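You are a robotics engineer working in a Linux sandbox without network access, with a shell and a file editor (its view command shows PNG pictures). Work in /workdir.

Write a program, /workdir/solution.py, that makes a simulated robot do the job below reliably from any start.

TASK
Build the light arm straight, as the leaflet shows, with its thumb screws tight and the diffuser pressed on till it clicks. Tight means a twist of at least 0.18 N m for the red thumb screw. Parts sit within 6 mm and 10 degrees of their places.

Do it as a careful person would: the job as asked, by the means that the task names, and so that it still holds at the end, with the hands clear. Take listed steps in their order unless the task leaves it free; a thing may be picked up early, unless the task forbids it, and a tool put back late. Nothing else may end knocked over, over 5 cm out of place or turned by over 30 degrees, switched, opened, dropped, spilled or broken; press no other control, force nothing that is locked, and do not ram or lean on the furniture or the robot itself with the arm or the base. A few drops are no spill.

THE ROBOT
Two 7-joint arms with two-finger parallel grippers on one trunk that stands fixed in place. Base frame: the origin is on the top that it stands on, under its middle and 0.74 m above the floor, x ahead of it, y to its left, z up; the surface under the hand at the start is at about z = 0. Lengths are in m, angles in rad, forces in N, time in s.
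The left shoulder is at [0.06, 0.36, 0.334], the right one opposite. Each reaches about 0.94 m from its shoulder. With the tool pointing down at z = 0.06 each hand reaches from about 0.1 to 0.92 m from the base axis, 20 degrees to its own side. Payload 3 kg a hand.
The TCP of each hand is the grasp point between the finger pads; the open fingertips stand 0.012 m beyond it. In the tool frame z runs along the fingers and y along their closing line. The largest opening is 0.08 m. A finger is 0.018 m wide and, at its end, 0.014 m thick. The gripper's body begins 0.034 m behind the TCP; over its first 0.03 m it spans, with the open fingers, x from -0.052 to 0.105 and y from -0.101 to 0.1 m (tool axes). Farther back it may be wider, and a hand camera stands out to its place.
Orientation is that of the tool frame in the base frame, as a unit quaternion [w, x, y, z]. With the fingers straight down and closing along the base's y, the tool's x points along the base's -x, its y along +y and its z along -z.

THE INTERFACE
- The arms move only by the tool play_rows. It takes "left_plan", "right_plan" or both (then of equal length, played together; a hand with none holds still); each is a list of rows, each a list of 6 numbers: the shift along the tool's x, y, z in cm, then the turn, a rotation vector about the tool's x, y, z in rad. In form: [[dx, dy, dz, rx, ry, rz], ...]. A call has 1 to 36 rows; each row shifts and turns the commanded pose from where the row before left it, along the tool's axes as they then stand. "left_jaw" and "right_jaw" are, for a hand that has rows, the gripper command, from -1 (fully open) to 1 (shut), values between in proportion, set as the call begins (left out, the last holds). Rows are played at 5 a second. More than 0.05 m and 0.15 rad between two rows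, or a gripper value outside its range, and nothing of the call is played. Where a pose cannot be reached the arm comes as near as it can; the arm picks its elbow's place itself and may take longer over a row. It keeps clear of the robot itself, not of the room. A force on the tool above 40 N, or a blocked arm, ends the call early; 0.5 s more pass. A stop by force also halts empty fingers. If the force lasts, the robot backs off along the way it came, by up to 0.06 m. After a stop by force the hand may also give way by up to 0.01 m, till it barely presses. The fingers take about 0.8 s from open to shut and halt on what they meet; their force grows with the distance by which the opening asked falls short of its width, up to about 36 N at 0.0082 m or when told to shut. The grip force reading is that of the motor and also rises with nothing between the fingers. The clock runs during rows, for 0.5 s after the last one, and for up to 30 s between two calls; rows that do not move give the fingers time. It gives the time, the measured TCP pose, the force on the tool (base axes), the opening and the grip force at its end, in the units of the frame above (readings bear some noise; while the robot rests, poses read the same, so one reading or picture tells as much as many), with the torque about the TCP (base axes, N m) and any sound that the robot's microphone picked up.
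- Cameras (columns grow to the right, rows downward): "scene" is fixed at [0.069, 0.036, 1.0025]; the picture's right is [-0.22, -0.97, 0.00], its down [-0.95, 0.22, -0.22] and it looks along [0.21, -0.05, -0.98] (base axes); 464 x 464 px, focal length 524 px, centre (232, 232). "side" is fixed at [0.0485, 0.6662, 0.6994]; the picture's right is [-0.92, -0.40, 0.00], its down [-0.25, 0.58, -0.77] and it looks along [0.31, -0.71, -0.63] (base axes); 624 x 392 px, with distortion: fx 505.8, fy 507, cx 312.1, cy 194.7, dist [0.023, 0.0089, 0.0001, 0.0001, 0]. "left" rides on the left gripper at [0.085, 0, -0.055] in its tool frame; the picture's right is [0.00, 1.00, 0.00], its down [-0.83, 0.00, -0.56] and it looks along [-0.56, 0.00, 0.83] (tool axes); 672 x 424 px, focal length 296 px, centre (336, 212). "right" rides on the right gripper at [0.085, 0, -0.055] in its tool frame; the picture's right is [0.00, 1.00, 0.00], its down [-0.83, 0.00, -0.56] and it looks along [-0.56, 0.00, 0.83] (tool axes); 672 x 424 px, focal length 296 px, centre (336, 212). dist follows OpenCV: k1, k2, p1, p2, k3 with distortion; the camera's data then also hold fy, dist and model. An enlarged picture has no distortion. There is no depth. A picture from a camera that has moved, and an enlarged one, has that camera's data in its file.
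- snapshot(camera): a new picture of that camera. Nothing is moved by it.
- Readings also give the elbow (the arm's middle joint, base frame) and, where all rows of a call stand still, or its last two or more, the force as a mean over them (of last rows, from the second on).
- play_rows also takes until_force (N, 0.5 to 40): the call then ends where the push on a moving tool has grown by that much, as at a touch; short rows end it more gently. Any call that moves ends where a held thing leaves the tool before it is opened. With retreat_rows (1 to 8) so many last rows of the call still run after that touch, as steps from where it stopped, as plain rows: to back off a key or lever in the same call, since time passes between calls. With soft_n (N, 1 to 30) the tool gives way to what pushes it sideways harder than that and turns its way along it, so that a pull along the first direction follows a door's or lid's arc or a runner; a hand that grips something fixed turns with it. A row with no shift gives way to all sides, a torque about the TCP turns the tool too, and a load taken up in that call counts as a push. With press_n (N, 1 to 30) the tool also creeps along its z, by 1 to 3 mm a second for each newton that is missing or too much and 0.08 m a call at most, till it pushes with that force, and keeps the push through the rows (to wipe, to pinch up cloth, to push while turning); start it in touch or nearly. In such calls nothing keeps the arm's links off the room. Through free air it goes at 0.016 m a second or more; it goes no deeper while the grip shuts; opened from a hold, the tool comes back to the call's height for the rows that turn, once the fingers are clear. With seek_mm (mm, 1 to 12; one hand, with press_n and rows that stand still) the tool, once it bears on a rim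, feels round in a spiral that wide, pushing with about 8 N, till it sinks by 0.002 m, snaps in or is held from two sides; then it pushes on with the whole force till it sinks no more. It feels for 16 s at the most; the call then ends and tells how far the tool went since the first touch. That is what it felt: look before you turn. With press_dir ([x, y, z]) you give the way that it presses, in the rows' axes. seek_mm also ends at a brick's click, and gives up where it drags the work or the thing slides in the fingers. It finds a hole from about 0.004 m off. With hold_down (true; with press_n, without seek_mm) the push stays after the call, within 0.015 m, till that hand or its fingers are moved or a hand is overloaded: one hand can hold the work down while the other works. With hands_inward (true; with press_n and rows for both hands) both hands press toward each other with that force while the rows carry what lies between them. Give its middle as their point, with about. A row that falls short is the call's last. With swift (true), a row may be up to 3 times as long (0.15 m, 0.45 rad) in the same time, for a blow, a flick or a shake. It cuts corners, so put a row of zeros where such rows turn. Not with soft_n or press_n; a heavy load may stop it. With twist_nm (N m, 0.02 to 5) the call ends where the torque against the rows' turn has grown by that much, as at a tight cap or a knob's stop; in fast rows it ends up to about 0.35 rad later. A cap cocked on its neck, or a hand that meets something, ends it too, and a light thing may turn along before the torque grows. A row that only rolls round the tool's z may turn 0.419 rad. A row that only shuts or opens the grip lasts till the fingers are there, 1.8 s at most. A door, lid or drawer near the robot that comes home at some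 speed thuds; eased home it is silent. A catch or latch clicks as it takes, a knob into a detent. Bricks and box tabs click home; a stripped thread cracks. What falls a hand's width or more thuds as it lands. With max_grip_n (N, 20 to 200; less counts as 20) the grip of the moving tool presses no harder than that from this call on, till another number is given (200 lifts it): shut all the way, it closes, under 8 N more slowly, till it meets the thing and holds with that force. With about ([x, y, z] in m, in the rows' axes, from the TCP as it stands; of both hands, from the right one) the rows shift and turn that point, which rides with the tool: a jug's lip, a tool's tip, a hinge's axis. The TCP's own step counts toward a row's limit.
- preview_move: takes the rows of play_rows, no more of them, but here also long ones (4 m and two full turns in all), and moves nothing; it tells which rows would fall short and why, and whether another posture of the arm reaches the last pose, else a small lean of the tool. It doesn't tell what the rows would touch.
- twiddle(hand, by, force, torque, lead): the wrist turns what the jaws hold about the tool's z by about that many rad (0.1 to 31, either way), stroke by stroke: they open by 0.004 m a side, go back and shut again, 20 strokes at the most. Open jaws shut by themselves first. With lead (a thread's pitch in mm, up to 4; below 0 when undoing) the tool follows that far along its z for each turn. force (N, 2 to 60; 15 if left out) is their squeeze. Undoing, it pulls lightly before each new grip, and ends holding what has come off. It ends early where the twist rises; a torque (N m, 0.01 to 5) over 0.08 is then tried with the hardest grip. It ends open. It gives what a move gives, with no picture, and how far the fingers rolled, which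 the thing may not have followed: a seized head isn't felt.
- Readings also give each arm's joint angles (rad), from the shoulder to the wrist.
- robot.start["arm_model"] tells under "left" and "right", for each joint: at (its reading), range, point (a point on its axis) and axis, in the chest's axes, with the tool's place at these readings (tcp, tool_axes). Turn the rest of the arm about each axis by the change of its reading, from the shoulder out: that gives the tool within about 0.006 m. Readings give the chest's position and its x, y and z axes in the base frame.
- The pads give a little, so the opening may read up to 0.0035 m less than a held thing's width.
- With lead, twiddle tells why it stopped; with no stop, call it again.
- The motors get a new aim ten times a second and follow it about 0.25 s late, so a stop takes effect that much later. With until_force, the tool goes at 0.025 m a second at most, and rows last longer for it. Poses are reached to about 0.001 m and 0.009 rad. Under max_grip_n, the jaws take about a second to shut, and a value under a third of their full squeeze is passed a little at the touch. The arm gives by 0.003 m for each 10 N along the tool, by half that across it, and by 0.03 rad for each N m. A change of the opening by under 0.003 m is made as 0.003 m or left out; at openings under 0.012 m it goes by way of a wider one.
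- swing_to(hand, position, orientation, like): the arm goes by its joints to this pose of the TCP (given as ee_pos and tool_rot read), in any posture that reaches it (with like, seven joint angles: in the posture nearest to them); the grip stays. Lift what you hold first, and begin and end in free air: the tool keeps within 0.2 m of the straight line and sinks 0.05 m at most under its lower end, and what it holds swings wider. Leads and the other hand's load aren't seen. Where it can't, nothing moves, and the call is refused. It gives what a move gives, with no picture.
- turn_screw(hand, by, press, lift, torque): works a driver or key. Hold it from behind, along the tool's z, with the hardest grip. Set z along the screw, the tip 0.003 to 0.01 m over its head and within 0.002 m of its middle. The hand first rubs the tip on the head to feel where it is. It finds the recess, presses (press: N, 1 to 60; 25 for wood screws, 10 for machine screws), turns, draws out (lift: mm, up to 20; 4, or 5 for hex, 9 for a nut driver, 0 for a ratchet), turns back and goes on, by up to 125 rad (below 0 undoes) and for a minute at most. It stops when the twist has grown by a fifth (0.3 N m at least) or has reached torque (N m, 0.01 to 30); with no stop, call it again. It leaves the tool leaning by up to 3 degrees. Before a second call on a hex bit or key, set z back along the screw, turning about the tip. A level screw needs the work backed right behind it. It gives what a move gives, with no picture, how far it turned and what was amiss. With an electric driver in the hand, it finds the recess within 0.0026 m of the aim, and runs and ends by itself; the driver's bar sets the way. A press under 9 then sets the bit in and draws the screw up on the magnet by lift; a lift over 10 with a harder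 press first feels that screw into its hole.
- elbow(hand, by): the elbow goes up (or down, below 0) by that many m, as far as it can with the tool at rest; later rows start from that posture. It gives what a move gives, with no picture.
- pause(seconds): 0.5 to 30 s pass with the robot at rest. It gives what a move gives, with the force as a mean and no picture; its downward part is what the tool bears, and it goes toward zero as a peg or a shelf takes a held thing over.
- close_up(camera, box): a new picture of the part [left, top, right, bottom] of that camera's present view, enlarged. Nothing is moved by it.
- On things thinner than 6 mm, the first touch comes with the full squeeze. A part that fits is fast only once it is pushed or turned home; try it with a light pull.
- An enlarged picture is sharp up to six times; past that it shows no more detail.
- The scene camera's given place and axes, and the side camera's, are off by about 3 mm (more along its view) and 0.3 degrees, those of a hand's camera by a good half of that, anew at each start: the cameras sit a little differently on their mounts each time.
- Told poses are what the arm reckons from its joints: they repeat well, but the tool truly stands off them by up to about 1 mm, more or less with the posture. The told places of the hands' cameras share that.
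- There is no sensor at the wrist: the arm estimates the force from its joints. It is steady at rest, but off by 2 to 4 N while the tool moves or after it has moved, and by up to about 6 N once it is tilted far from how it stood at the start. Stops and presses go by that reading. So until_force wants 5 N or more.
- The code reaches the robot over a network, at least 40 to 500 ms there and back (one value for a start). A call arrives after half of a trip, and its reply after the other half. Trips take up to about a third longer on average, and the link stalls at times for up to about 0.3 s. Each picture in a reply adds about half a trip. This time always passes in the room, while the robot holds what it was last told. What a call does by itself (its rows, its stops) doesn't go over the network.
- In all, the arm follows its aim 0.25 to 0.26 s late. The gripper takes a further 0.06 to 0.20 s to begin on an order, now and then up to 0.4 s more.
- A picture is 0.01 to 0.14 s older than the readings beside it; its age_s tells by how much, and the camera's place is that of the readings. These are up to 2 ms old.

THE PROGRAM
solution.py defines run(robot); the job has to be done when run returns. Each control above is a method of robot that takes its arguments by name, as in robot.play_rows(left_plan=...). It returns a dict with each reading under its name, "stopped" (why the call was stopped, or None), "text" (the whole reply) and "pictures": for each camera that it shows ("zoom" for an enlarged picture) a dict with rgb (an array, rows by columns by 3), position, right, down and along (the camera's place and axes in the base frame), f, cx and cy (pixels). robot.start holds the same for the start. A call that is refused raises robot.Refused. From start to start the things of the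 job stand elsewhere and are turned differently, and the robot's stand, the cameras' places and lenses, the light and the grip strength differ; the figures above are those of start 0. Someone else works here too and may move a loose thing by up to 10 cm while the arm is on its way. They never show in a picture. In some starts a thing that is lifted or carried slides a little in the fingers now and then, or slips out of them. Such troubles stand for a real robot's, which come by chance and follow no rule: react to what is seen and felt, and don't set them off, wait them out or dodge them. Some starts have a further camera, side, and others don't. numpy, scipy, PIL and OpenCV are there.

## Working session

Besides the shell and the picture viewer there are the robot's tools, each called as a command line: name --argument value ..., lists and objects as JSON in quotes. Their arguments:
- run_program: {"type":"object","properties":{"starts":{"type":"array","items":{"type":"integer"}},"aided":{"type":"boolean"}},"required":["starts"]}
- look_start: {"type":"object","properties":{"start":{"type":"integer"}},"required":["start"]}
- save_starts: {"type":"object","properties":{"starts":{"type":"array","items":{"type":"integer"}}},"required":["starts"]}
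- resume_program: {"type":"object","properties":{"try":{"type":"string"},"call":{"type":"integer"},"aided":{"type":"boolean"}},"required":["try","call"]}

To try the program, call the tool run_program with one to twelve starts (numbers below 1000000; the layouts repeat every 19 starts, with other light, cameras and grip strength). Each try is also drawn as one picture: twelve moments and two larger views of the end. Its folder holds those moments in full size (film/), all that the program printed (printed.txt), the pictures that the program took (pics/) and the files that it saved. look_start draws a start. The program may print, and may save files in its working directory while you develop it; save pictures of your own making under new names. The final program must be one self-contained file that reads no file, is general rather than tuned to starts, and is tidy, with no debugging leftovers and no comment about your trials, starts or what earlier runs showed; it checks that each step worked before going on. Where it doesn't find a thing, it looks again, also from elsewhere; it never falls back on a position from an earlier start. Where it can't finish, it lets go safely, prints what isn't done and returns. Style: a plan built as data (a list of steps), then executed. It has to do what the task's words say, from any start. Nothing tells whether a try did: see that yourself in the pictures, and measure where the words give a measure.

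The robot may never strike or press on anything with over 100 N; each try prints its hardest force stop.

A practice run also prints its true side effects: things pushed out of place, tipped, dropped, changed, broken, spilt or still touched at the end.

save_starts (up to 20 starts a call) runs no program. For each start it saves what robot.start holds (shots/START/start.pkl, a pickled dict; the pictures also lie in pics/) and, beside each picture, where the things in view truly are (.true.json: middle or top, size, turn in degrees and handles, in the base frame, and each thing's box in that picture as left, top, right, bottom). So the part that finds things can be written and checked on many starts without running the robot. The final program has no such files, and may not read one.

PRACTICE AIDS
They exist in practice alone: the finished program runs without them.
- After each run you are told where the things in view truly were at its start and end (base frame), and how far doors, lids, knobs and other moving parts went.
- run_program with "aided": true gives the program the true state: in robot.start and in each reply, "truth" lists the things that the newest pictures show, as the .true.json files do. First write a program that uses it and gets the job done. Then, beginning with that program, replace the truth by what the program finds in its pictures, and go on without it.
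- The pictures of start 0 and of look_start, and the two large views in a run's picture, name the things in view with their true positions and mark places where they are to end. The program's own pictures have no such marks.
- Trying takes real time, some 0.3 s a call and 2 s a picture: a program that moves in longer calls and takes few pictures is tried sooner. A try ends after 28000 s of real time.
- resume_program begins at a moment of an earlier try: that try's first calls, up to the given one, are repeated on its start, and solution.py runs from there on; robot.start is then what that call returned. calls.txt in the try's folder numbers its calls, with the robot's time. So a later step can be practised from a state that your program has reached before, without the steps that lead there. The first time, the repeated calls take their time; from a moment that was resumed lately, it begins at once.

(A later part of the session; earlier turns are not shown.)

```bash
cd /workdir && cat mk.sh && ./mk.sh && wc solution.py && grep -n -i "debug\|pickle\|open(\|truth\|start 0\|trial\|TODO\|XXX\|imwrite\|\.save" solution.py; awk 'length>120' solution.py | wc -l; python3 -m pyflakes solution.py 2>&1 | head
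```

```text
#!/bin/bash
# usage: mk.sh extra-files...
cd /workdir; cat src/head.py src/kin.py src/shapes.py src/vision.py src/world.py src/arms.py src/eyes.py src/grasps.py src/job.py $(for f in "$@"; do echo src/$f.py; done) > solution.py; python3 -c "import ast;ast.parse(open('solution.py').read())" && wc -l solution.py
2146 solution.py
  2146  13390 106083 solution.py
0
python3.13: No module named pyflakes
```

```bash
cd /workdir && sed -n 1,420p solution.py
```

```text
"""Builds the light arm: grip, long blue arm, short gold arm and lamp in a straight line, three thumb screws, diffuser.

Every thing is a model made of convex pieces. The scene camera finds the things by colour, and the hands' cameras
measure them by fitting the models' outlines to enlarged pictures. A planner chooses the hand, the grasp and, where
a part lies the wrong way up, a hand-over. PLAN, at the end, lists the steps; each one checks its own result and is
tried anew, from a fresh look, when it fails.
"""
from contextlib import contextmanager
from copy import copy
from dataclasses import dataclass, replace
from functools import cached_property
from itertools import product

import cv2
import numpy as np
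from scipy.linalg import block_diag
from scipy.spatial import ConvexHull, cKDTree
from scipy.spatial.transform import Rotation

# ---------------------------------------------------------------- geometry
HANDS = ("left", "right")
UP = np.array([0.0, 0.0, 1.0])


def unit(v):
    v = np.asarray(v, float)
    return v / np.maximum(np.linalg.norm(v, axis=-1, keepdims=True), 1e-12)


def rot(v):
    return Rotation.from_rotvec(v).as_matrix()


def rotvec(R):
    return Rotation.from_matrix(R).as_rotvec()


def pose(p=(0, 0, 0), R=np.eye(3)):
    T = np.eye(4)
    T[:3, :3], T[:3, 3] = R, p
    return T


def turn(x=0.0, y=0.0, z=0.0):
    return pose(R=rot([x, y, z]))


def inv(T):
    return pose(-T[:3, :3].T @ T[:3, 3], T[:3, :3].T)


def apply(T, P):
    return np.asarray(P, float) @ T[:3, :3].T + T[:3, 3]


def moved(T, d):
    return pose(d) @ T


def yaw_of(T):
    return np.arctan2(T[1, 0], T[0, 0])


def wrap(a):
    return (a + np.pi) % (2 * np.pi) - np.pi


def gap(A, B):
    """Distance and angle between two poses."""
    return np.linalg.norm(A[:3, 3] - B[:3, 3]), np.linalg.norm(rotvec(A[:3, :3].T @ B[:3, :3]))


def within(difference, distance, angle):
    return difference[0] < distance and difference[1] < angle


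def frame(p, z, x):
    """The pose at p with this z axis and its x axis as near to x as can be."""
    z = unit(z)
    x = unit(np.asarray(x, float) - np.dot(x, z) * z)
    return pose(p, np.column_stack([x, np.cross(z, x), z]))


def tool_down(p, heading):
    """Fingers straight down, the hand's camera looking along this heading."""
    return frame(p, -UP, [-np.cos(heading), -np.sin(heading), 0])


# ---------------------------------------------------------------- kinematics
# The left arm is the mirror image of the right one.
DH_A = (0, 0, 0, 0.0825, -0.0825, 0, 0.088)
DH_D = (0.333, 0, 0.316, 0, 0.384, 0, 0)
DH_TWIST = np.pi / 2 * np.array([0, -1, 1, 1, -1, 1, 1])
JOINT_SIGN = np.array([1, 1, 1, -1, 1, -1, 1])
JOINT_ZERO = np.array([0, 0, 0, 0, 0, np.pi, np.pi / 4])
JOINT_LOW = np.array([-2.862, -1.727, -2.862, 0.105, -2.862, -0.575, -3.647])
JOINT_HIGH = np.array([2.862, 1.727, 2.862, 3.036, 2.862, 3.124, 2.076])
ARM_BASE = pose([0.06, -0.36, 0.001])
FLANGE = pose([0, 0, 0.207]) @ turn(z=3 * np.pi / 4)
MIRROR = np.diag([1.0, -1.0, 1.0, 1.0])


def joint_frame(i, angle):
    c, s = np.cos(angle), np.sin(angle)
    ca, sa = np.cos(DH_TWIST[i]), np.sin(DH_TWIST[i])
    T = np.zeros((len(angle), 4, 4))
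    T[:, 0, 0], T[:, 0, 1], T[:, 0, 3] = c, -s, DH_A[i]
    T[:, 1, 0], T[:, 1, 1], T[:, 1, 2], T[:, 1, 3] = s * ca, c * ca, -sa, -sa * DH_D[i]
    T[:, 2, 0], T[:, 2, 1], T[:, 2, 2], T[:, 2, 3] = s * sa, c * sa, ca, ca * DH_D[i]
    T[:, 3, 3] = 1
    return T


def link_frames(hand, q):
    """Frames of the base, the seven links and the tool for each row of q."""
    angle = np.atleast_2d(q) * JOINT_SIGN + JOINT_ZERO
    frames = [np.broadcast_to(ARM_BASE, (len(angle), 4, 4))]
    for i in range(7):
        frames.append(frames[-1] @ joint_frame(i, angle[:, i]))
    frames = np.stack(frames + [frames[-1] @ FLANGE], 1)
    if hand == "left":
        frames = MIRROR @ frames
        frames[:, 8] = frames[:, 8] @ MIRROR
    return frames


def tool_at(hand, q):
    return link_frames(hand, q)[0, 8]


def postures(hand, T, last_joint=None):
    """All joint vectors (elbow bent the usual way) that put the tool at T."""
    if hand == "left":
        T = MIRROR @ T @ MIRROR
    if last_joint is None:
        last_joint = np.arange(JOINT_LOW[6], JOINT_HIGH[6], 0.03)
    a7 = np.tile(last_joint + JOINT_ZERO[6], 2)
    branch = np.repeat([1.0, -1.0], len(last_joint))
    F6 = inv(ARM_BASE) @ T @ inv(FLANGE) @ np.linalg.inv(joint_frame(6, a7))
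    to_shoulder = np.einsum("nji,nj->ni", F6[:, :3, :3], [0, 0, DH_D[0]] - F6[:, :3, 3])
    upper, fore = np.hypot(DH_D[2], DH_A[3]), np.hypot(DH_D[4], DH_A[3])
    with np.errstate(invalid="ignore"):
        inner = np.arccos((upper ** 2 + fore ** 2 - (to_shoulder ** 2).sum(1)) / (2 * upper * fore))
        a4 = inner + np.arctan2(DH_D[2], DH_A[3]) + np.arctan2(DH_D[4], DH_A[3]) - 2 * np.pi
        across = DH_A[3] * (1 - np.cos(a4)) - DH_D[2] * np.sin(a4)
        along = DH_A[3] * np.sin(a4) - DH_D[2] * np.cos(a4) - DH_D[4]
        x, y, z = to_shoulder.T
        a6 = np.arctan2(x, y) + branch * np.arccos(along / np.hypot(x, y))
    a5 = np.arctan2(z / across, (x * np.cos(a6) - y * np.sin(a6)) / across)
    ok = np.isfinite(a6)
    F6, a4, a5, a6, a7 = F6[ok], a4[ok], a5[ok], a6[ok], a7[ok]
    lower = joint_frame(3, a4) @ joint_frame(4, a5) @ joint_frame(5, a6)
    R3 = F6[:, :3, :3] @ lower[:, :3, :3].transpose(0, 2, 1)
    found = []
    for s in (1, -1):
        a1 = np.arctan2(s * R3[:, 1, 2], s * R3[:, 0, 2])
        a2 = s * np.arccos(np.clip(R3[:, 2, 2], -1, 1))
        a3 = np.arctan2(s * R3[:, 2, 1], -s * R3[:, 2, 0])
        found.append((np.column_stack([a1, a2, a3, a4, a5, a6, a7]) - JOINT_ZERO) * JOINT_SIGN)
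    middle = (JOINT_LOW + JOINT_HIGH) / 2
    q = middle + wrap(np.vstack(found) - middle)
    return q[((q > JOINT_LOW) & (q < JOINT_HIGH)).all(1)]


# ---------------------------------------------------------------- shapes (given in mm)
MM = 0.001
COMPASS = unit(np.mgrid[-1:2, -1:2, -1:2].reshape(3, -1).T)


class Solid:
    """A convex piece of something."""

    def __init__(self, corners):
        self.corners = np.asarray(corners, float)

    @cached_property
    def hull(self):
        return ConvexHull(self.corners)

    @cached_property
    def planes(self):
        return np.unique(self.hull.equations.round(6), axis=0)

    @cached_property
    def points(self):
        return skin([self], 5 * MM)

    def distance(self, P):
        return (P @ self.planes[:, :3].T + self.planes[:, 3]).max(-1)

    def hides(self, eye, P, margin=0.0):
        """Whether the piece, grown by the margin, lies between the eye and each of the points."""
        height = self.planes[:, :3] @ eye + self.planes[:, 3] - margin
        slope = (P - eye) @ self.planes[:, :3].T
        t = -height / np.where(np.abs(slope) < 1e-12, 1e-12, slope)
        enter = np.where(slope < 0, t, 0).max(1)
        return enter < np.minimum(np.where(slope >= 0, t, 1).min(1), 0.998)


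def skin(solids, step):
    """Points about a step apart all over the surface of these pieces."""
    points = []
    for solid in solids:
        for triangle in solid.corners[solid.hull.simplices]:
            n = int(np.linalg.norm(triangle - triangle[[1, 2, 0]], axis=1).max() / step * 2) + 1
            a, b = np.triu_indices(n + 1)
            points.append(np.column_stack([a, b - a, n - b]) / n @ triangle)
    points = np.vstack(points)
    points = points[np.argsort(-np.linalg.norm(points - points.mean(0), axis=1))]
    return points[np.unique(np.round(points / step), axis=0, return_index=True)[1]]


def lathe(profile, x=0.0, y=0.0, sides=32):
    """A round piece from (radius, height) pairs."""
    a = np.arange(sides) * 2 * np.pi / sides
    return Solid([[(x + r * np.cos(t)) * MM, (y + r * np.sin(t)) * MM, z * MM] for r, z in profile for t in a])


def disc(r, z0, z1, bevel, x=0.0, y=0.0, sides=32):
    return lathe([(r - bevel, z0), (r, z0 + bevel), (r, z1 - bevel), (r - bevel, z1)], x, y, sides)


def block(xs, ys, zs, radius=0.0):
    """A box with rounded edges."""
    ways = unit([[0, 0, 1], [0, 1, 0], [1, 0, 0], [0, 1, 1], [1, 0, 1], [1, 1, 0], [1, 1, 1]])
    corners = [np.array([sorted(xs)[i], sorted(ys)[j], sorted(zs)[k]])
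               + (2 * np.array([i, j, k]) - 1) * radius * (way - 1)
               for i in (0, 1) for j in (0, 1) for k in (0, 1) for way in ways]
    return Solid(np.unique(corners, axis=0) * MM)


def prongs(x, toward, levels):
    """Round hinge prongs at x, whose necks run 9.5 mm toward the part's body."""
    return [piece for z0, z1 in levels for piece in (
        disc(8, z0, z1, 0.8, x), block((x + 3 * toward, x + 9.5 * toward), (-6.6, 6.6), (z0, z1), 0.4))]


def knob_quarter(way):
    """Two opposite lobes of a thumb screw's knob."""
    return Solid([np.array([s * r * np.cos(a), s * r * np.sin(a), z]) * MM
                  for s in (1, -1) for a in way + np.linspace(-1, 1, 7) * np.pi / 8
                  for bevel, z in ((0.45, 0), (0, -0.45), (0, -10.9), (0.45, -11.35))
                  for r in [12.3 + 0.65 * np.cos(8 * a) - bevel]])


PLUG_LEVELS = ((7.4, 10.3), (14.1, 17.5))
FORK_LEVELS = ((0, 7.0), (10.7, 13.9))


class Kind:
    """A sort of thing: its pieces by colour, the axes that can point up when it lies, and its hinge holes."""

    def __init__(self, name, layers, ups=(UP,), plug=None, fork=None):
        self.name, self.layers, self.ups, self.plug, self.fork = name, layers, unit(ups), plug, fork
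        self.solids = [piece for pieces in layers.values() for piece in pieces]
        self.corners = np.vstack([piece.corners for piece in self.solids])
        self.middle = (self.corners.min(0) + self.corners.max(0)) / 2
        self.radius = np.linalg.norm(self.corners - self.middle, axis=1).max()

    @cached_property
    def points(self):
        return skin(self.solids, 2.5 * MM)

    @cached_property
    def extremes(self):
        return self.corners[np.unique((self.corners @ COMPASS.T).argmax(0))]

    def lying(self, up, yaw, place):
        """Its pose with that axis up and its middle over a place on the ground."""
        T = turn(z=yaw) @ inv(frame([0, 0, 0], up, [0, 1, 0] if abs(up[0]) > 0.5 else [1, 0, 0]))
        middle = apply(T, self.middle)
        return moved(T, place - np.array([middle[0], middle[1], (self.corners @ up).min()]))


@dataclass(eq=False)
class Thing:
    kind: Kind
    T: np.ndarray
    inspected: bool = False

    @property
    def middle(self):
        return apply(self.T, self.kind.middle)

    @property
    def points(self):
        return apply(self.T, self.kind.points)

    @property
    def solids(self):
        return [(piece, self.T) for piece in self.kind.solids]

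    def distance(self, P):
        P = apply(inv(self.T), P)
        return np.min([piece.distance(P) for piece in self.kind.solids], axis=0)

    def hole(self, x):
        """The pose of the upper mouth of the joint at its plug or fork."""
        return self.T @ pose([x, 0, JOINT_HEIGHT])


def arm_kind(name, colour, half):
    pieces = [block((9 - half, half - 9), (-7.7, 7.7), (0, 17.5), 1.0)]
    pieces += prongs(-half, 1, PLUG_LEVELS) + prongs(half, -1, FORK_LEVELS)
    return Kind(name, {colour: pieces}, (UP, (0, 1, 0), (0, -1, 0), -UP), -half * MM, half * MM)


# Arms: origin under the middle, x toward the fork with the nut. Lamp: under its middle, x away from its prongs.
# Grip: under its hinge hole, x along the finished light arm. Screw: on top of its knob, z up when it stands.
BLUE = arm_kind("long blue arm", "blue", 40)
GOLD = arm_kind("short gold arm", "gold", 26)
LAMP = Kind("video lamp", {
    "dark": [lathe([(21.8, 0), (23, 1.2), (23, 14)]), lathe([(20, 14), (20, 18.8), (18.8, 20)]),
             block((-28, -20), (-7.7, 7.7), (0, 14), 0.5), block((-31, -25.5), (-7.7, 7.7), (0, 17.5), 1.0)]
    + prongs(-40, 1, PLUG_LEVELS),
    "white": [lathe([(17.5, 19.9), (17.5, 20.1)])]}, (UP, -UP), plug=-40 * MM)
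SCREW = Kind("red thumb screw", {
    "red": [knob_quarter(k * np.pi / 4) for k in range(4)] + [lathe([(4.3, -11.3), (5, -25), (5, -28)], sides=24)],
    None: [lathe([(2.5, -28), (2.5, -43), (1.3, -45)], sides=12)]}, ((1, 0, 0), (0.95, 0, 0.31), -UP, UP))
DIFFUSER = Kind("white diffuser", {
    "pale": [lathe([(23.9, 0), (23.9, 10.8)], sides=48)],
    "white": [lathe([(23.9, 10.8), (22.5, 12.7), (18.3, 14.5), (12, 15.7), (0.1, 16.4)], sides=48)]}, (UP, -UP))
CRADLE = [piece for s in (1, -1) for piece in (
    block((-27, -8), (16.5 * s, 22.7 * s), (0, 7), 0.6), block((-8.5, -3.1), (6.7 * s, 22.7 * s), (0, 7), 0.6),
    block((-114, -96.6), (16.5 * s, 22.7 * s), (0, 7), 0.6), block((-120.5, -113.5), (6.7 * s, 22.7 * s), (0, 7), 0.6))]
GRIP = Kind("hand grip", {"dark": [block((-113, -9), (-16, 16), (0, 21.4), 4.0)] + prongs(0, -1, FORK_LEVELS) + CRADLE},
            fork=0.0)
HOLDER = Kind("screw holder", {"white": [block((81.5, 205.5), (50, 86), (0, 22))]})
BOARD = Kind("board", {"grey": [block((-206.5, 333.5), (-140, 100), (-8, 0))]})
BOARD_TOP = 8 * MM
# The leaflet: origin at the middle of its lower edge, x away from the robot.
LEAFLET = Kind("leaflet", {"grey": [Solid([[x * MM, y * MM, z * MM] for y in (-210, 210)
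                                           for x, z in ((0, 2), (3, 0), (139, 265), (142, 263))])]})
KNOB, SCREW_LENGTH, JOINT_HEIGHT = 12 * MM, 45 * MM, 17.5 * MM

HAND_BODY = [Solid([[x * MM, y * s * MM, z * MM] for s in (1, -1) for x, y, z in (
                (-15, 100, -34), (15, 100, -34), (-20, 103, -42), (20, 103, -42), (-22, 102, -108), (22, 102, -108))]),
             block((-52, -20), (-20, 20), (-86, -45)), lathe([(46, -94), (46, -160)], sides=12),
             Solid(block((-14, 14), (-15, 15), (-28, 1)).corners @ rot([0, -0.597, 0]).T + [0.085, 0, -0.055]),
             block((20, 85), (-7, 7), (-104, -66))]


def finger(s):
    """Pad and shank of one finger, with the pad's face at y = 0."""
    pad = [(x * t, y, z) for t in (1, -1) for y in (0, 14.2) for x, z in ((8.8, -6.6), (8.8, 8.5), (6, 12))]
    shank = [(x * t, y, z) for t in (1, -1) for x, y, z in (
        (8.8, 7, -6), (8.8, 16, -6), (10.5, 26, -22), (10.5, 26, -34), (10.5, 10, -34), (10.5, 10, -22))]
    return [Solid(np.array(corners) * [MM, s * MM, MM]) for corners in (pad, shank)]


FINGERS = {s: finger(s) for s in (1, -1)}
FINGER_POINTS = {s: skin(FINGERS[s], 3 * MM) for s in (1, -1)}
BODY_POINTS = skin(HAND_BODY, 8 * MM)


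def pads(opening):
    """The hand's two dark pads, behind what hides them and their uneven inner faces."""
    covers, dark = [], []
    for s in (1, -1):
        y = opening / MM / 2
        covers += [block((-11, 11), (s * (y - 2), s * (y + 2)), (-8, 13)),
                   block((-10, 10), (s * (y + 7.5), s * (y + 16)), (-14, -6))]
        dark.append(Solid([[x * MM, s * (y + side) * MM, z * MM] for side in (0, 9.5)
                           for x, z in ((8.8, -5.45), (8.8, 9.67), (6, 11.7), (-8.8, 9.5), (-8.8, -5.45))]))
    return Kind("pads", {None: covers, "dark": dark})


def hand_solids(T, opening):
    """The hand as (piece, pose) pairs, fingers first."""
    return ([(piece, T @ pose([0, s * opening / 2, 0])) for s in (1, -1) for piece in FINGERS[s]]
            + [(piece, T) for piece in HAND_BODY])


def hand_points(T, opening):
    return apply(T, np.vstack([FINGER_POINTS[s] + [0, s * opening / 2, 0] for s in (1, -1)] + [BODY_POINTS]))


def hand_distance(T, opening, P):
    """How near the hand at T comes to these points (0.03 m at most)."""
    P = apply(inv(T), P)
    P = P[(np.abs(P - [0.025, 0, -0.07]) < [0.11, 0.135, 0.115]).all(1)]
    if not len(P):
        return 0.03
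    return min(0.03, *(piece.distance(P - at[:3, 3]).min() for piece, at in hand_solids(np.eye(4), opening)))


# Balls that cover the arm: link (8 is the tool), radius, first and last centre, number.
BALL_ROWS = (
    (0, 78, (-75, 0, 50), (0, 0, 60), 2), (0, 62, (0, 0, 130), (0, 0, 130), 1),
    (1, 60, (0, 0, -150), (0, -45, -70), 2), (1, 58, (0, -72, 0), (0, 0, 0), 2),
    (2, 58, (0, 0, 72), (0, 0, 72), 1), (2, 60, (0, -70, 45), (0, -190, 0), 3),
    (3, 60, (0, 0, -80), (82, 55, 0), 3), (4, 58, (0, 0, 55), (-82, 85, 0), 3),
    (5, 60, (0, 0, -225), (0, 35, -180), 2), (5, 42, (0, 70, -135), (0, 85, -50), 3),
    (5, 52, (0, 76, 0), (0, 76, 0), 1), (6, 54, (0, 0, 5), (44, 0, 0), 2),
    (6, 50, (88, 45, 0), (88, -25, 0), 3), (7, 50, (0, 0, 80), (0, 0, 80), 1),
    (7, 30, (42, 42, 83), (58, 58, 85), 2),
    (8, 30, (0, -80, -58), (0, 80, -58), 5), (8, 30, (0, -80, -88), (0, 80, -88), 5),
    (8, 28, (-35, 0, -65), (-35, 0, -65), 1), (8, 24, (92, 0, -66), (55, 0, -85), 2),
    (8, 22, (0, -45, -22), (0, 45, -22), 4), (8, 16, (0, -42, 0), (0, 42, 0), 5))
BALL_LINK = np.array([row[0] for row in BALL_ROWS for _ in range(row[4])])
BALL_RADIUS = np.array([row[1] for row in BALL_ROWS for _ in range(row[4])]) * MM
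BALL_CENTRE = np.vstack([np.linspace(*row[2:]) for row in BALL_ROWS]) * MM


def balls(frames):
    own = frames[:, BALL_LINK]
    return np.einsum("nbij,bj->nbi", own[..., :3, :3], BALL_CENTRE) + own[..., :3, 3]


def box_distance(P, low, high):
    out = np.maximum(np.asarray(low) - P, P - high)
    return np.linalg.norm(np.maximum(out, 0), axis=-1) + np.minimum(out.max(-1), 0)


BALLS = {radius: Solid(radius * 1.1 * COMPASS) for radius in BALL_RADIUS}


def link_solids(hand, q):
    """The arm without its hand as (piece, pose) pairs."""
    return [(BALLS[radius], pose(centre)) for link, radius, centre
```

run_program --starts '[121,122,123,124,125,126,127,128,129,130,131,132]'

```text
start 121: the program ran to its end; ended at 1887 s after 838 calls; force stops 0; side effects: none; picture: runs/033_start121/film.png
truly, at the start (base frame, m): long blue arm middle [0.292, 0.213, 0.017], turned -39.0 degrees; short gold arm middle [0.271, 0.033, 0.017], turned 86.0 degrees; video lamp middle [0.172, 0.046, 0.018], turned -11.0 degrees; red thumb screw middle [0.397, 0.079, 0.021], turned 82.0 degrees; red thumb screw middle [0.371, -0.012, 0.021], turned 119.0 degrees; red thumb screw middle [0.408, -0.286, 0.013], turned 99.0 degrees; white diffuser middle [0.304, -0.25, 0.016], turned 87.0 degrees; light arm leaflet middle [0.546, 0.009, 0.133], turned -87.0 degrees; hand grip middle [0.315, 0.096, 0.019], turned -90.0 degrees; screw holder middle [0.383, -0.1, 0.019], turned -90.0 degrees; light arm board middle [0.295, -0.02, 0.008], turned -90.0 degrees
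truly, at the end (base frame, m): long blue arm middle [0.315, 0.009, 0.017], turned -90.0 degrees; short gold arm middle [0.315, -0.057, 0.017], turned -90.0 degrees; video lamp middle [0.315, -0.11, 0.018], turned -90.0 degrees; red thumb screw middle [0.315, 0.049, 0.031], turned 122.0 degrees; red thumb screw middle [0.315, -0.031, 0.031], turned -116.0 degrees; red thumb screw middle [0.315, -0.083, 0.031], turned -131.0 degrees; white diffuser middle [0.315, -0.123, 0.03], turned 56.0 degrees
Done: find the board and the hand grip
Done: slide the long blue arm into the grip
Trying to stand the first thumb screw in its joint: the red thumb screw does not go into the joint
Trying to slide the long blue arm into the grip: the long blue arm does not sit right in its joint
Done: slide the long blue arm into the grip
Trying to stand the first thumb screw in its joint: the red thumb screw slipped out of the right hand
Done: stand the first thumb screw in its joint
Done: tighten the first thumb screw
Done: slide the short gold arm into the blue one
Done: stand the second thumb screw in its joint
Done: tighten the second thumb screw
Done: slide the lamp into the gold arm
Done: stand the third thumb screw in its joint
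Done: tighten the third thumb screw
Done: set the diffuser on the lamp
Done: press the diffuser on till it clicks

start 122: the program ran to its end; ended at 1240 s after 577 calls; force stops 0; side effects: none; picture: runs/033_start122/film.png
truly, at the start (base frame, m): long blue arm middle [0.2, 0.198, 0.009], turned -85.0 degrees; short gold arm middle [0.334, -0.068, 0.017], turned 161.0 degrees; video lamp middle [0.2, -0.262, 0.014], turned 26.0 degrees; red thumb screw middle [0.432, -0.011, 0.017], turned -139.0 degrees; red thumb screw middle [0.433, -0.15, 0.036], turned -90.0 degrees; red thumb screw middle [0.382, -0.33, 0.013], turned -1.0 degrees; white diffuser middle [0.265, -0.345, 0.015], turned 6.0 degrees; light arm leaflet middle [0.615, -0.076, 0.133], turned -86.0 degrees; hand grip middle [0.365, 0.046, 0.019], turned -90.0 degrees; screw holder middle [0.433, -0.15, 0.019], turned -90.0 degrees; light arm board middle [0.345, -0.07, 0.008], turned -90.0 degrees
truly, at the end (base frame, m): long blue arm middle [0.364, -0.046, 0.017], turned -90.0 degrees; short gold arm middle [0.364, -0.112, 0.017], turned -91.0 degrees; video lamp middle [0.364, -0.165, 0.018], turned -89.0 degrees; red thumb screw middle [0.365, -0.006, 0.031], turned -28.0 degrees; red thumb screw middle [0.364, -0.086, 0.031], turned -29.0 degrees; red thumb screw middle [0.364, -0.138, 0.031], turned 17.0 degrees; white diffuser middle [0.364, -0.177, 0.03], turned 65.0 degrees; light arm leaflet middle [0.615, -0.076, 0.133], turned -86.0 degrees; screw holder middle [0.433, -0.15, 0.019], turned -90.0 degrees
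Done: find the board and the hand grip
Done: slide the long blue arm into the grip
Done: stand the first thumb screw in its joint
Done: tighten the first thumb screw
Done: slide the short gold arm into the blue one
Done: stand the second thumb screw in its joint
Done: tighten the second thumb screw
Trying to slide the lamp into the gold arm: the left arm finds no way there
Trying to slide the lamp into the gold arm: the left arm finds no way there
Done: slide the lamp into the gold arm
Done: stand the third thumb screw in its joint
Done: tighten the third thumb screw
Done: set the diffuser on the lamp
Done: press the diffuser on till it clicks

start 123: the program ran to its end; ended at 1261 s after 534 calls; force stops 0; side effects: none; picture: runs/033_start123/film.png
truly, at the start (base frame, m): long blue arm middle [0.287, 0.223, 0.017], turned 25.0 degrees; short gold arm middle [0.312, -0.029, 0.017], turned 166.0 degrees; video lamp middle [0.216, 0.066, 0.015], turned 62.0 degrees; red thumb screw middle [0.487, 0.011, 0.009], turned 22.0 degrees; red thumb screw middle [0.429, 0.056, 0.017], turned -124.0 degrees; red thumb screw middle [0.371, -0.18, 0.021], turned 38.0 degrees; white diffuser middle [0.301, -0.25, 0.014], turned -62.0 degrees; light arm leaflet middle [0.617, 0.041, 0.133], turned -89.0 degrees; hand grip middle [0.365, 0.146, 0.019], turned -90.0 degrees; screw holder middle [0.433, -0.05, 0.019], turned -90.0 degrees; light arm board middle [0.345, 0.03, 0.008], turned -90.0 degrees
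truly, at the end (base frame, m): long blue arm middle [0.365, 0.052, 0.017], turned -91.0 degrees; short gold arm middle [0.365, -0.014, 0.017], turned -90.0 degrees; video lamp middle [0.365, -0.067, 0.018], turned -90.0 degrees; red thumb screw middle [0.365, -0.04, 0.031], turned -29.0 degrees; red thumb screw middle [0.365, 0.012, 0.031], turned -114.0 degrees; red thumb screw middle [0.366, 0.092, 0.031], turned 35.0 degrees; white diffuser middle [0.365, -0.08, 0.03], turned 147.0 degrees; hand grip middle [0.366, 0.144, 0.019], turned -90.0 degrees; light arm leaflet middle [0.617, 0.041, 0.133], turned -89.0 degrees
Done: find the board and the hand grip
Trying to slide the long blue arm into the grip: the right hand did not get hold of the long blue arm
Done: slide the long blue arm into the grip
Done: stand the first thumb screw in its joint
Done: tighten the first thumb screw
Done: slide the short gold arm into the blue one
Done: stand the second thumb screw in its joint
Done: tighten the second thumb screw
Done: slide the lamp into the gold arm
Trying to stand the third thumb screw in its joint: the red thumb screw slipped out of the right hand
Done: stand the third thumb screw in its joint
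Done: tighten the third thumb screw
Done: set the diffuser on the lamp
Done: press the diffuser on till it clicks

start 124: the program ran to its end; ended at 1375 s after 536 calls; force stops 0; side effects: none; picture: runs/033_start124/film.png
truly, at the start (base frame, m): long blue arm middle [0.135, 0.186, 0.009], turned 113.0 degrees; short gold arm middle [0.3, 0.049, 0.017], turned 165.0 degrees; video lamp middle [0.215, -0.233, 0.015], turned 57.0 degrees; red thumb screw middle [0.496, 0.031, 0.023], turned 0.0 degrees; red thumb screw middle [0.364, 0.001, 0.031], turned -95.0 degrees; red thumb screw middle [0.226, -0.117, 0.014], turned -125.0 degrees; white diffuser middle [0.38, -0.21, 0.016], turned 175.0 degrees; light arm leaflet middle [0.611, -0.014, 0.133], turned -95.0 degrees; screw holder middle [0.433, -0.05, 0.019], turned -90.0 degrees; hand grip middle [0.365, 0.146, 0.019], turned -90.0 degrees; light arm board middle [0.345, 0.03, 0.008], turned -90.0 degrees
truly, at the end (base frame, m): long blue arm middle [0.365, 0.051, 0.017], turned -90.0 degrees; short gold arm middle [0.365, -0.014, 0.017], turned -91.0 degrees; video lamp middle [0.364, -0.068, 0.018], turned -89.0 degrees; red thumb screw middle [0.365, -0.04, 0.031], turned 61.0 degrees; red thumb screw middle [0.366, 0.091, 0.031], turned 12.0 degrees; red thumb screw middle [0.365, 0.011, 0.031], turned -115.0 degrees; white diffuser middle [0.365, -0.08, 0.03], turned -151.0 degrees; hand grip middle [0.366, 0.143, 0.019], turned -90.0 degrees
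Done: find the board and the hand grip
Done: slide the long blue arm into the grip
Done: stand the first thumb screw in its joint
Done: tighten the first thumb screw
Done: slide the short gold arm into the blue one
Done: stand the second thumb screw in its joint
Done: tighten the second thumb screw
Done: slide the lamp into the gold arm
Done: stand the third thumb screw in its joint
Done: tighten the third thumb screw
Done: set the diffuser on the lamp
Done: press the diffuser on till it clicks

start 125: the program ran to its end; ended at 1366 s after 630 calls; force stops 0; side effects: none; picture: runs/033_start125/film.png
truly, at the start (base frame, m): long blue arm middle [0.194, 0.07, 0.017], turned 10.0 degrees; short gold arm middle [0.274, -0.04, 0.017], turned -76.0 degrees; video lamp middle [0.254, -0.27, 0.01], turned 8.0 degrees; red thumb screw middle [0.395, 0.151, 0.017], turned 83.0 degrees; red thumb screw middle [0.459, 0.01, 0.009], turned -8.0 degrees; red thumb screw middle [0.159, -0.192, 0.009], turned -28.0 degrees; white diffuser middle [0.313, -0.184, 0.016], turned -61.0 degrees; light arm leaflet middle [0.571, 0.043, 0.133], turned -87.0 degrees; screw holder middle [0.383, -0.05, 0.019], turned -90.0 degrees; hand grip middle [0.315, 0.146, 0.019], turned -90.0 degrees; light arm board middle [0.295, 0.03, 0.008], turned -90.0 degrees
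truly, at the end (base frame, m): long blue arm middle [0.315, 0.052, 0.017], turned -90.0 degrees; short gold arm middle [0.316, -0.014, 0.017], turned -90.0 degrees; video lamp middle [0.315, -0.068, 0.018], turned -91.0 degrees; red thumb screw middle [0.316, 0.092, 0.031], turned -152.0 degrees; red thumb screw middle [0.315, 0.012, 0.031], turned 2.0 degrees; red thumb screw middle [0.316, -0.04, 0.031], turned 55.0 degrees; white diffuser middle [0.314, -0.08, 0.03], turned -32.0 degrees; light arm leaflet middle [0.571, 0.043, 0.133], turned -87.0 degrees
Done: find the board and the hand grip
Done: slide the long blue arm into the grip
Done: stand the first thumb screw in its joint
Done: tighten the first thumb screw
Done: slide the short gold arm into the blue one
Done: stand the second thumb screw in its joint
Done: tighten the second thumb screw
Trying to slide the lamp into the gold arm: the left arm finds no way there
Done: slide the lamp into the gold arm
Trying to stand the third thumb screw in its joint: the red thumb screw has slid in the right hand
Done: stand the third thumb screw in its joint
Done: tighten the third thumb screw
Done: set the diffuser on the lamp
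Done: press the diffuser on till it clicks

start 126: the program ran to its end; ended at 1986 s after 846 calls; force stops 0; side effects: none; picture: runs/033_start126/film.png
truly, at the start (base frame, m): long blue arm middle [0.401, 0.09, 0.017], turned 129.0 degrees; short gold arm middle [0.267, 0.001, 0.017], turned -22.0 degrees; video lamp middle [0.269, -0.296, 0.017], turned -89.0 degrees; red thumb screw middle [0.456, -0.026, 0.009], turned 10.0 degrees; red thumb screw middle [0.445, -0.066, 0.023], turned -22.0 degrees; red thumb screw middle [0.338, -0.323, 0.023], turned -91.0 degrees; white diffuser middle [0.135, -0.217, 0.008], turned -115.0 degrees; light arm leaflet middle [0.565, -0.063, 0.133], turned -90.0 degrees; screw holder middle [0.383, -0.1, 0.019], turned -90.0 degrees; hand grip middle [0.315, 0.096, 0.019], turned -90.0 degrees; light arm board middle [0.295, -0.02, 0.008], turned -90.0 degrees
truly, at the end (base frame, m): long blue arm middle [0.315, 0.004, 0.017], turned -90.0 degrees; short gold arm middle [0.315, -0.063, 0.017], turned -90.0 degrees; video lamp middle [0.315, -0.116, 0.018], turned -90.0 degrees; red thumb screw middle [0.315, -0.089, 0.031], turned -57.0 degrees; red thumb screw middle [0.315, 0.044, 0.031], turned -95.0 degrees; red thumb screw middle [0.315, -0.036, 0.031], turned 172.0 degrees; white diffuser middle [0.315, -0.129, 0.03], turned 152.0 degrees; light arm leaflet middle [0.565, -0.063, 0.133], turned -90.0 degrees
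Done: find the board and the hand grip
Done: slide the long blue arm into the grip
Trying to stand the first thumb screw in its joint: no grip is found that brings the red thumb screw to its place
Done: stand the first thumb screw in its joint
Done: tighten the first thumb screw
Trying to slide the short gold arm into the blue one: the right hand did not get hold of the short gold arm
Trying to slide the short gold arm into the blue one: the short gold arm slipped out of the left hand
Done: slide the short gold arm into the blue one
Trying to stand the second thumb screw in its joint: no grip is found that brings the red thumb screw to its place
Done: stand the second thumb screw in its joint
Done: tighten the second thumb screw
Done: slide the lamp into the gold arm
Trying to stand the third thumb screw in its joint: something lies where the red thumb screw should go
Done: stand the third thumb screw in its joint
Done: tighten the third thumb screw
Done: set the diffuser on the lamp
Done: press the diffuser on till it clicks

start 127: the program ran to its end; ended at 1332 s after 572 calls; force stops 0; side effects: none; picture: runs/033_start127/film.png
truly, at the start (base frame, m): long blue arm middle [0.254, 0.131, 0.017], turned -25.0 degrees; short gold arm middle [0.334, -0.032, 0.017], turned 8.0 degrees; video lamp middle [0.287, -0.237, 0.018], turned -173.0 degrees; red thumb screw middle [0.418, 0.075, 0.021], turned -128.0 degrees; red thumb screw middle [0.449, 0.128, 0.017], turned 7.0 degrees; red thumb screw middle [0.517, -0.246, 0.013], turned -64.0 degrees; white diffuser middle [0.383, -0.246, 0.015], turned -167.0 degrees; light arm leaflet middle [0.603, 0.008, 0.133], turned -90.0 degrees; screw holder middle [0.433, -0.05, 0.019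], turned -90.0 degrees; hand grip middle [0.365, 0.146, 0.019], turned -90.0 degrees; light arm board middle [0.345, 0.03, 0.008], turned -90.0 degrees
truly, at the end (base frame, m): long blue arm middle [0.365, 0.053, 0.017], turned -90.0 degrees; short gold arm middle [0.365, -0.013, 0.017], turned -90.0 degrees; video lamp middle [0.365, -0.066, 0.018], turned -90.0 degrees; red thumb screw middle [0.365, 0.093, 0.031], turned -104.0 degrees; red thumb screw middle [0.365, 0.013, 0.031], turned 62.0 degrees; red thumb screw middle [0.364, -0.039, 0.031], turned -163.0 degrees; white diffuser middle [0.364, -0.079, 0.03], turned -165.0 degrees; hand grip middle [0.364, 0.146, 0.019], turned -90.0 degrees
Done: find the board and the hand grip
Done: slide the long blue arm into the grip
Done: stand the first thumb screw in its joint
Done: tighten the first thumb screw
Trying to slide the short gold arm into the blue one: the short gold arm slipped out of the left hand
Done: slide the short gold arm into the blue one
Done: stand the second thumb screw in its joint
Done: tighten the second thumb screw
Done: slide the lamp into the gold arm
Done: stand the third thumb screw in its joint
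Done: tighten the third thumb screw
Done: set the diffuser on the lamp
Done: press the diffuser on till it clicks

start 128: the program ran to its end; ended at 1222 s after 493 calls; force stops 0; side effects: none; picture: runs/033_start128/film.png
truly, at the start (base frame, m): long blue arm middle [0.235, 0.267, 0.017], turned 27.0 degrees; short gold arm middle [0.277, 0.077, 0.017], turned 29.0 degrees; video lamp middle [0.312, -0.2, 0.018], turned -132.0 degrees; red thumb screw middle [0.421, 0.152, 0.017], turned 112.0 degrees; red thumb screw middle [0.358, -0.023, 0.031], turned -126.0 degrees; red thumb screw middle [0.458, -0.301, 0.009], turned -35.0 degrees; white diffuser middle [0.21, -0.057, 0.013], turned 119.0 degrees; light arm leaflet middle [0.612, 0.084, 0.133], turned -85.0 degrees; screw holder middle [0.433, -0.05, 0.019], turned -90.0 degrees; hand grip middle [0.365, 0.146, 0.019], turned -90.0 degrees; light arm board middle [0.345, 0.03, 0.008], turned -90.0 degrees
truly, at the end (base frame, m): long blue arm middle [0.365, 0.052, 0.017], turned -89.0 degrees; short gold arm middle [0.365, -0.013, 0.017], turned -91.0 degrees; video lamp middle [0.365, -0.067, 0.018], turned -90.0 degrees; red thumb screw middle [0.365, 0.092, 0.031], turned -43.0 degrees; red thumb screw middle [0.366, 0.012, 0.031], turned -63.0 degrees; red thumb screw middle [0.365, -0.039, 0.031], turned 87.0 degrees; white diffuser middle [0.365, -0.079, 0.03], turned -150.0 degrees; light arm leaflet middle [0.612, 0.084, 0.133], turned -85.0 degrees; hand grip middle [0.365, 0.145, 0.019], turned -90.0 degrees
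Done: find the board and the hand grip
Done: slide the long blue arm into the grip
Done: stand the first thumb screw in its joint
Done: tighten the first thumb screw
Done: slide the short gold arm into the blue one
Done: stand the second thumb screw in its joint
Done: tighten the second thumb screw
Done: slide the lamp into the gold arm
Done: stand the third thumb screw in its joint
Done: tighten the third thumb screw
Done: set the diffuser on the lamp
Done: press the diffuser on till it clicks

start 129: the program ran to its end; ended at 1179 s after 536 calls; force stops 0; side effects: none; picture: runs/033_start129/film.png
truly, at the start (base frame, m): long blue arm middle [0.245, -0.031, 0.017], turned -150.0 degrees; short gold arm middle [0.354, 0.034, 0.017], turned 152.0 degrees; video lamp middle [0.357, -0.057, 0.018], turned 0.0 degrees; red thumb screw middle [0.433, 0.044, 0.036], turned -90.0 degrees; red thumb screw middle [0.408, 0.1, 0.021], turned -124.0 degrees; red thumb screw middle [0.419, -0.189, 0.013], turned -5.0 degrees; white diffuser middle [0.262, 0.102, 0.016], turned 27.0 degrees; light arm leaflet middle [0.59, 0.029, 0.133], turned -89.0 degrees; screw holder middle [0.433, 0.0, 0.019], turned -90.0 degrees; hand grip middle [0.365, 0.196, 0.019], turned -90.0 degrees
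truly, at the end (base frame, m): long blue arm middle [0.365, 0.103, 0.017], turned -90.0 degrees; short gold arm middle [0.365, 0.038, 0.017], turned -91.0 degrees; video lamp middle [0.364, -0.016, 0.018], turned -90.0 degrees; red thumb screw middle [0.366, 0.143, 0.031], turned 153.0 degrees; red thumb screw middle [0.366, 0.063, 0.031], turned -85.0 degrees; red thumb screw middle [0.364, 0.012, 0.031], turned -114.0 degrees; white diffuser middle [0.364, -0.028, 0.03], turned 57.0 degrees; hand grip middle [0.366, 0.196, 0.019], turned -90.0 degrees
Done: find the board and the hand grip
Done: slide the long blue arm into the grip
Done: stand the first thumb screw in its joint
Done: tighten the first thumb screw
Done: slide the short gold arm into the blue one
Done: stand the second thumb screw in its joint
Done: tighten the second thumb screw
Done: slide the lamp into the gold arm
Done: stand the third thumb screw in its joint
Done: tighten the third thumb screw
Done: set the diffuser on the lamp
Done: press the diffuser on till it clicks

start 130: the program ran to its end; ended at 1342 s after 597 calls; force stops 0; side effects: none; picture: runs/033_start130/film.png
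truly, at the start (base frame, m): long blue arm middle [0.212, 0.147, 0.017], turned -81.0 degrees; short gold arm middle [0.236, 0.035, 0.017], turned 26.0 degrees; video lamp middle [0.234, -0.079, 0.018], turned 47.0 degrees; red thumb screw middle [0.352, 0.137, 0.021], turned 91.0 degrees; red thumb screw middle [0.432, 0.068, 0.013], turned 33.0 degrees; red thumb screw middle [0.141, -0.238, 0.012], turned -58.0 degrees; white diffuser middle [0.136, -0.066, 0.008], turned -50.0 degrees; light arm leaflet middle [0.557, 0.12, 0.133], turned -88.0 degrees; hand grip middle [0.315, 0.196, 0.019], turned -90.0 degrees; screw holder middle [0.383, 0.0, 0.019], turned -90.0 degrees; light arm board middle [0.295, 0.08, 0.008], turned -90.0 degrees
truly, at the end (base frame, m): long blue arm middle [0.315, 0.101, 0.017], turned -90.0 degrees; short gold arm middle [0.315, 0.036, 0.017], turned -90.0 degrees; video lamp middle [0.315, -0.018, 0.018], turned -91.0 degrees; red thumb screw middle [0.316, 0.061, 0.031], turned 29.0 degrees; red thumb screw middle [0.315, 0.142, 0.031], turned -116.0 degrees; red thumb screw middle [0.315, 0.01, 0.031], turned -151.0 degrees; white diffuser middle [0.315, -0.031, 0.03], turned 40.0 degrees; light arm leaflet middle [0.557, 0.12, 0.133], turned -88.0 degrees; hand grip middle [0.315, 0.194, 0.019], turned -90.0 degrees
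Done: find the board and the hand grip
Done: slide the long blue arm into the grip
Done: stand the first thumb screw in its joint
Done: tighten the first thumb screw
Trying to slide the short gold arm into the blue one: the short gold arm does not sit right in its joint
Done: slide the short gold arm into the blue one
Done: stand the second thumb screw in its joint
Done: tighten the second thumb screw
Done: slide the lamp into the gold arm
Done: stand the third thumb screw in its joint
Done: tighten the third thumb screw
Done: set the diffuser on the lamp
Done: press the diffuser on till it clicks

start 131: the program ran to its end; ended at 1320 s after 572 calls; force stops 0; side effects: none; picture: runs/033_start131/film.png
truly, at the start (base frame, m): long blue arm middle [0.3, 0.259, 0.017], turned 165.0 degrees; short gold arm middle [0.328, 0.013, 0.017], turned -70.0 degrees; video lamp middle [0.158, -0.255, 0.01], turned 87.0 degrees; red thumb screw middle [0.426, 0.035, 0.021], turned -111.0 degrees; red thumb screw middle [0.423, 0.096, 0.021], turned 144.0 degrees; red thumb screw middle [0.195, -0.171, 0.013], turned -161.0 degrees; white diffuser middle [0.285, -0.226, 0.016], turned -87.0 degrees; light arm leaflet middle [0.607, 0.057, 0.133], turned -84.0 degrees; screw holder middle [0.433, -0.05, 0.019], turned -90.0 degrees; hand grip middle [0.365, 0.146, 0.019], turned -90.0 degrees
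truly, at the end (base frame, m): long blue arm middle [0.365, 0.053, 0.017], turned -90.0 degrees; short gold arm middle [0.365, -0.013, 0.017], turned -91.0 degrees; video lamp middle [0.365, -0.067, 0.018], turned -89.0 degrees; red thumb screw middle [0.365, 0.013, 0.031], turned -58.0 degrees; red thumb screw middle [0.366, 0.093, 0.031], turned -12.0 degrees; red thumb screw middle [0.365, -0.039, 0.031], turned 64.0 degrees; white diffuser middle [0.365, -0.079, 0.03], turned -116.0 degrees; light arm leaflet middle [0.607, 0.057, 0.133], turned -84.0 degrees; hand grip middle [0.366, 0.145, 0.019], turned -90.0 degrees
Done: find the board and the hand grip
Trying to slide the long blue arm into the grip: the right hand did not get hold of the short gold arm
Done: slide the long blue arm into the grip
Done: stand the first thumb screw in its joint
Done: tighten the first thumb screw
Done: slide the short gold arm into the blue one
Done: stand the second thumb screw in its joint
Done: tighten the second thumb screw
Done: slide the lamp into the gold arm
Done: stand the third thumb screw in its joint
Done: tighten the third thumb screw
Done: set the diffuser on the lamp
Done: press the diffuser on till it clicks

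start 132: the program ran to its end; ended at 1629 s after 756 calls; force stops 0; side effects: none; picture: runs/033_start132/film.png
truly, at the start (base frame, m): long blue arm middle [0.189, 0.22, 0.017], turned 34.0 degrees; short gold arm middle [0.288, 0.047, 0.017], turned 100.0 degrees; video lamp middle [0.17, 0.125, 0.018], turned -36.0 degrees; red thumb screw middle [0.406, 0.192, 0.013], turned 81.0 degrees; red thumb screw middle [0.433, 0.146, 0.012], turned -15.0 degrees; red thumb screw middle [0.345, -0.248, 0.013], turned 47.0 degrees; white diffuser middle [0.162, -0.157, 0.013], turned -109.0 degrees; light arm leaflet middle [0.557, 0.077, 0.133], turned -90.0 degrees; screw holder middle [0.383, 0.0, 0.019], turned -90.0 degrees; hand grip middle [0.315, 0.196, 0.019], turned -90.0 degrees
truly, at the end (base frame, m): long blue arm middle [0.314, 0.102, 0.017], turned -90.0 degrees; short gold arm middle [0.314, 0.037, 0.017], turned -90.0 degrees; video lamp middle [0.314, -0.016, 0.018], turned -91.0 degrees; red thumb screw middle [0.314, 0.143, 0.031], turned 13.0 degrees; red thumb screw middle [0.314, 0.063, 0.031], turned -24.0 degrees; red thumb screw middle [0.314, 0.011, 0.031], turned -74.0 degrees; white diffuser middle [0.314, -0.029, 0.03], turned -19.0 degrees; light arm leaflet middle [0.557, 0.077, 0.133], turned -90.0 degrees; hand grip middle [0.314, 0.195, 0.019], turned -90.0 degrees
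Done: find the board and the hand grip
Trying to slide the long blue arm into the grip: the long blue arm is caught
Trying to slide the long blue arm into the grip: the right arm finds no way there
Trying to slide the long blue arm into the grip: the right arm finds no way there
Trying to slide the long blue arm into the grip: the right arm finds no way there
Done: slide the long blue arm into the grip
Done: stand the first thumb screw in its joint
Done: tighten the first thumb screw
Done: slide the short gold arm into the blue one
Done: stand the second thumb screw in its joint
Done: tighten the second thumb screw
Done: slide the lamp into the gold arm
Trying to stand the third thumb screw in its joint: the left hand did not get hold of the red thumb screw
Done: stand the third thumb screw in its joint
Done: tighten the third thumb screw
Done: set the diffuser on the lamp
Done: press the diffuser on till it clicks
```

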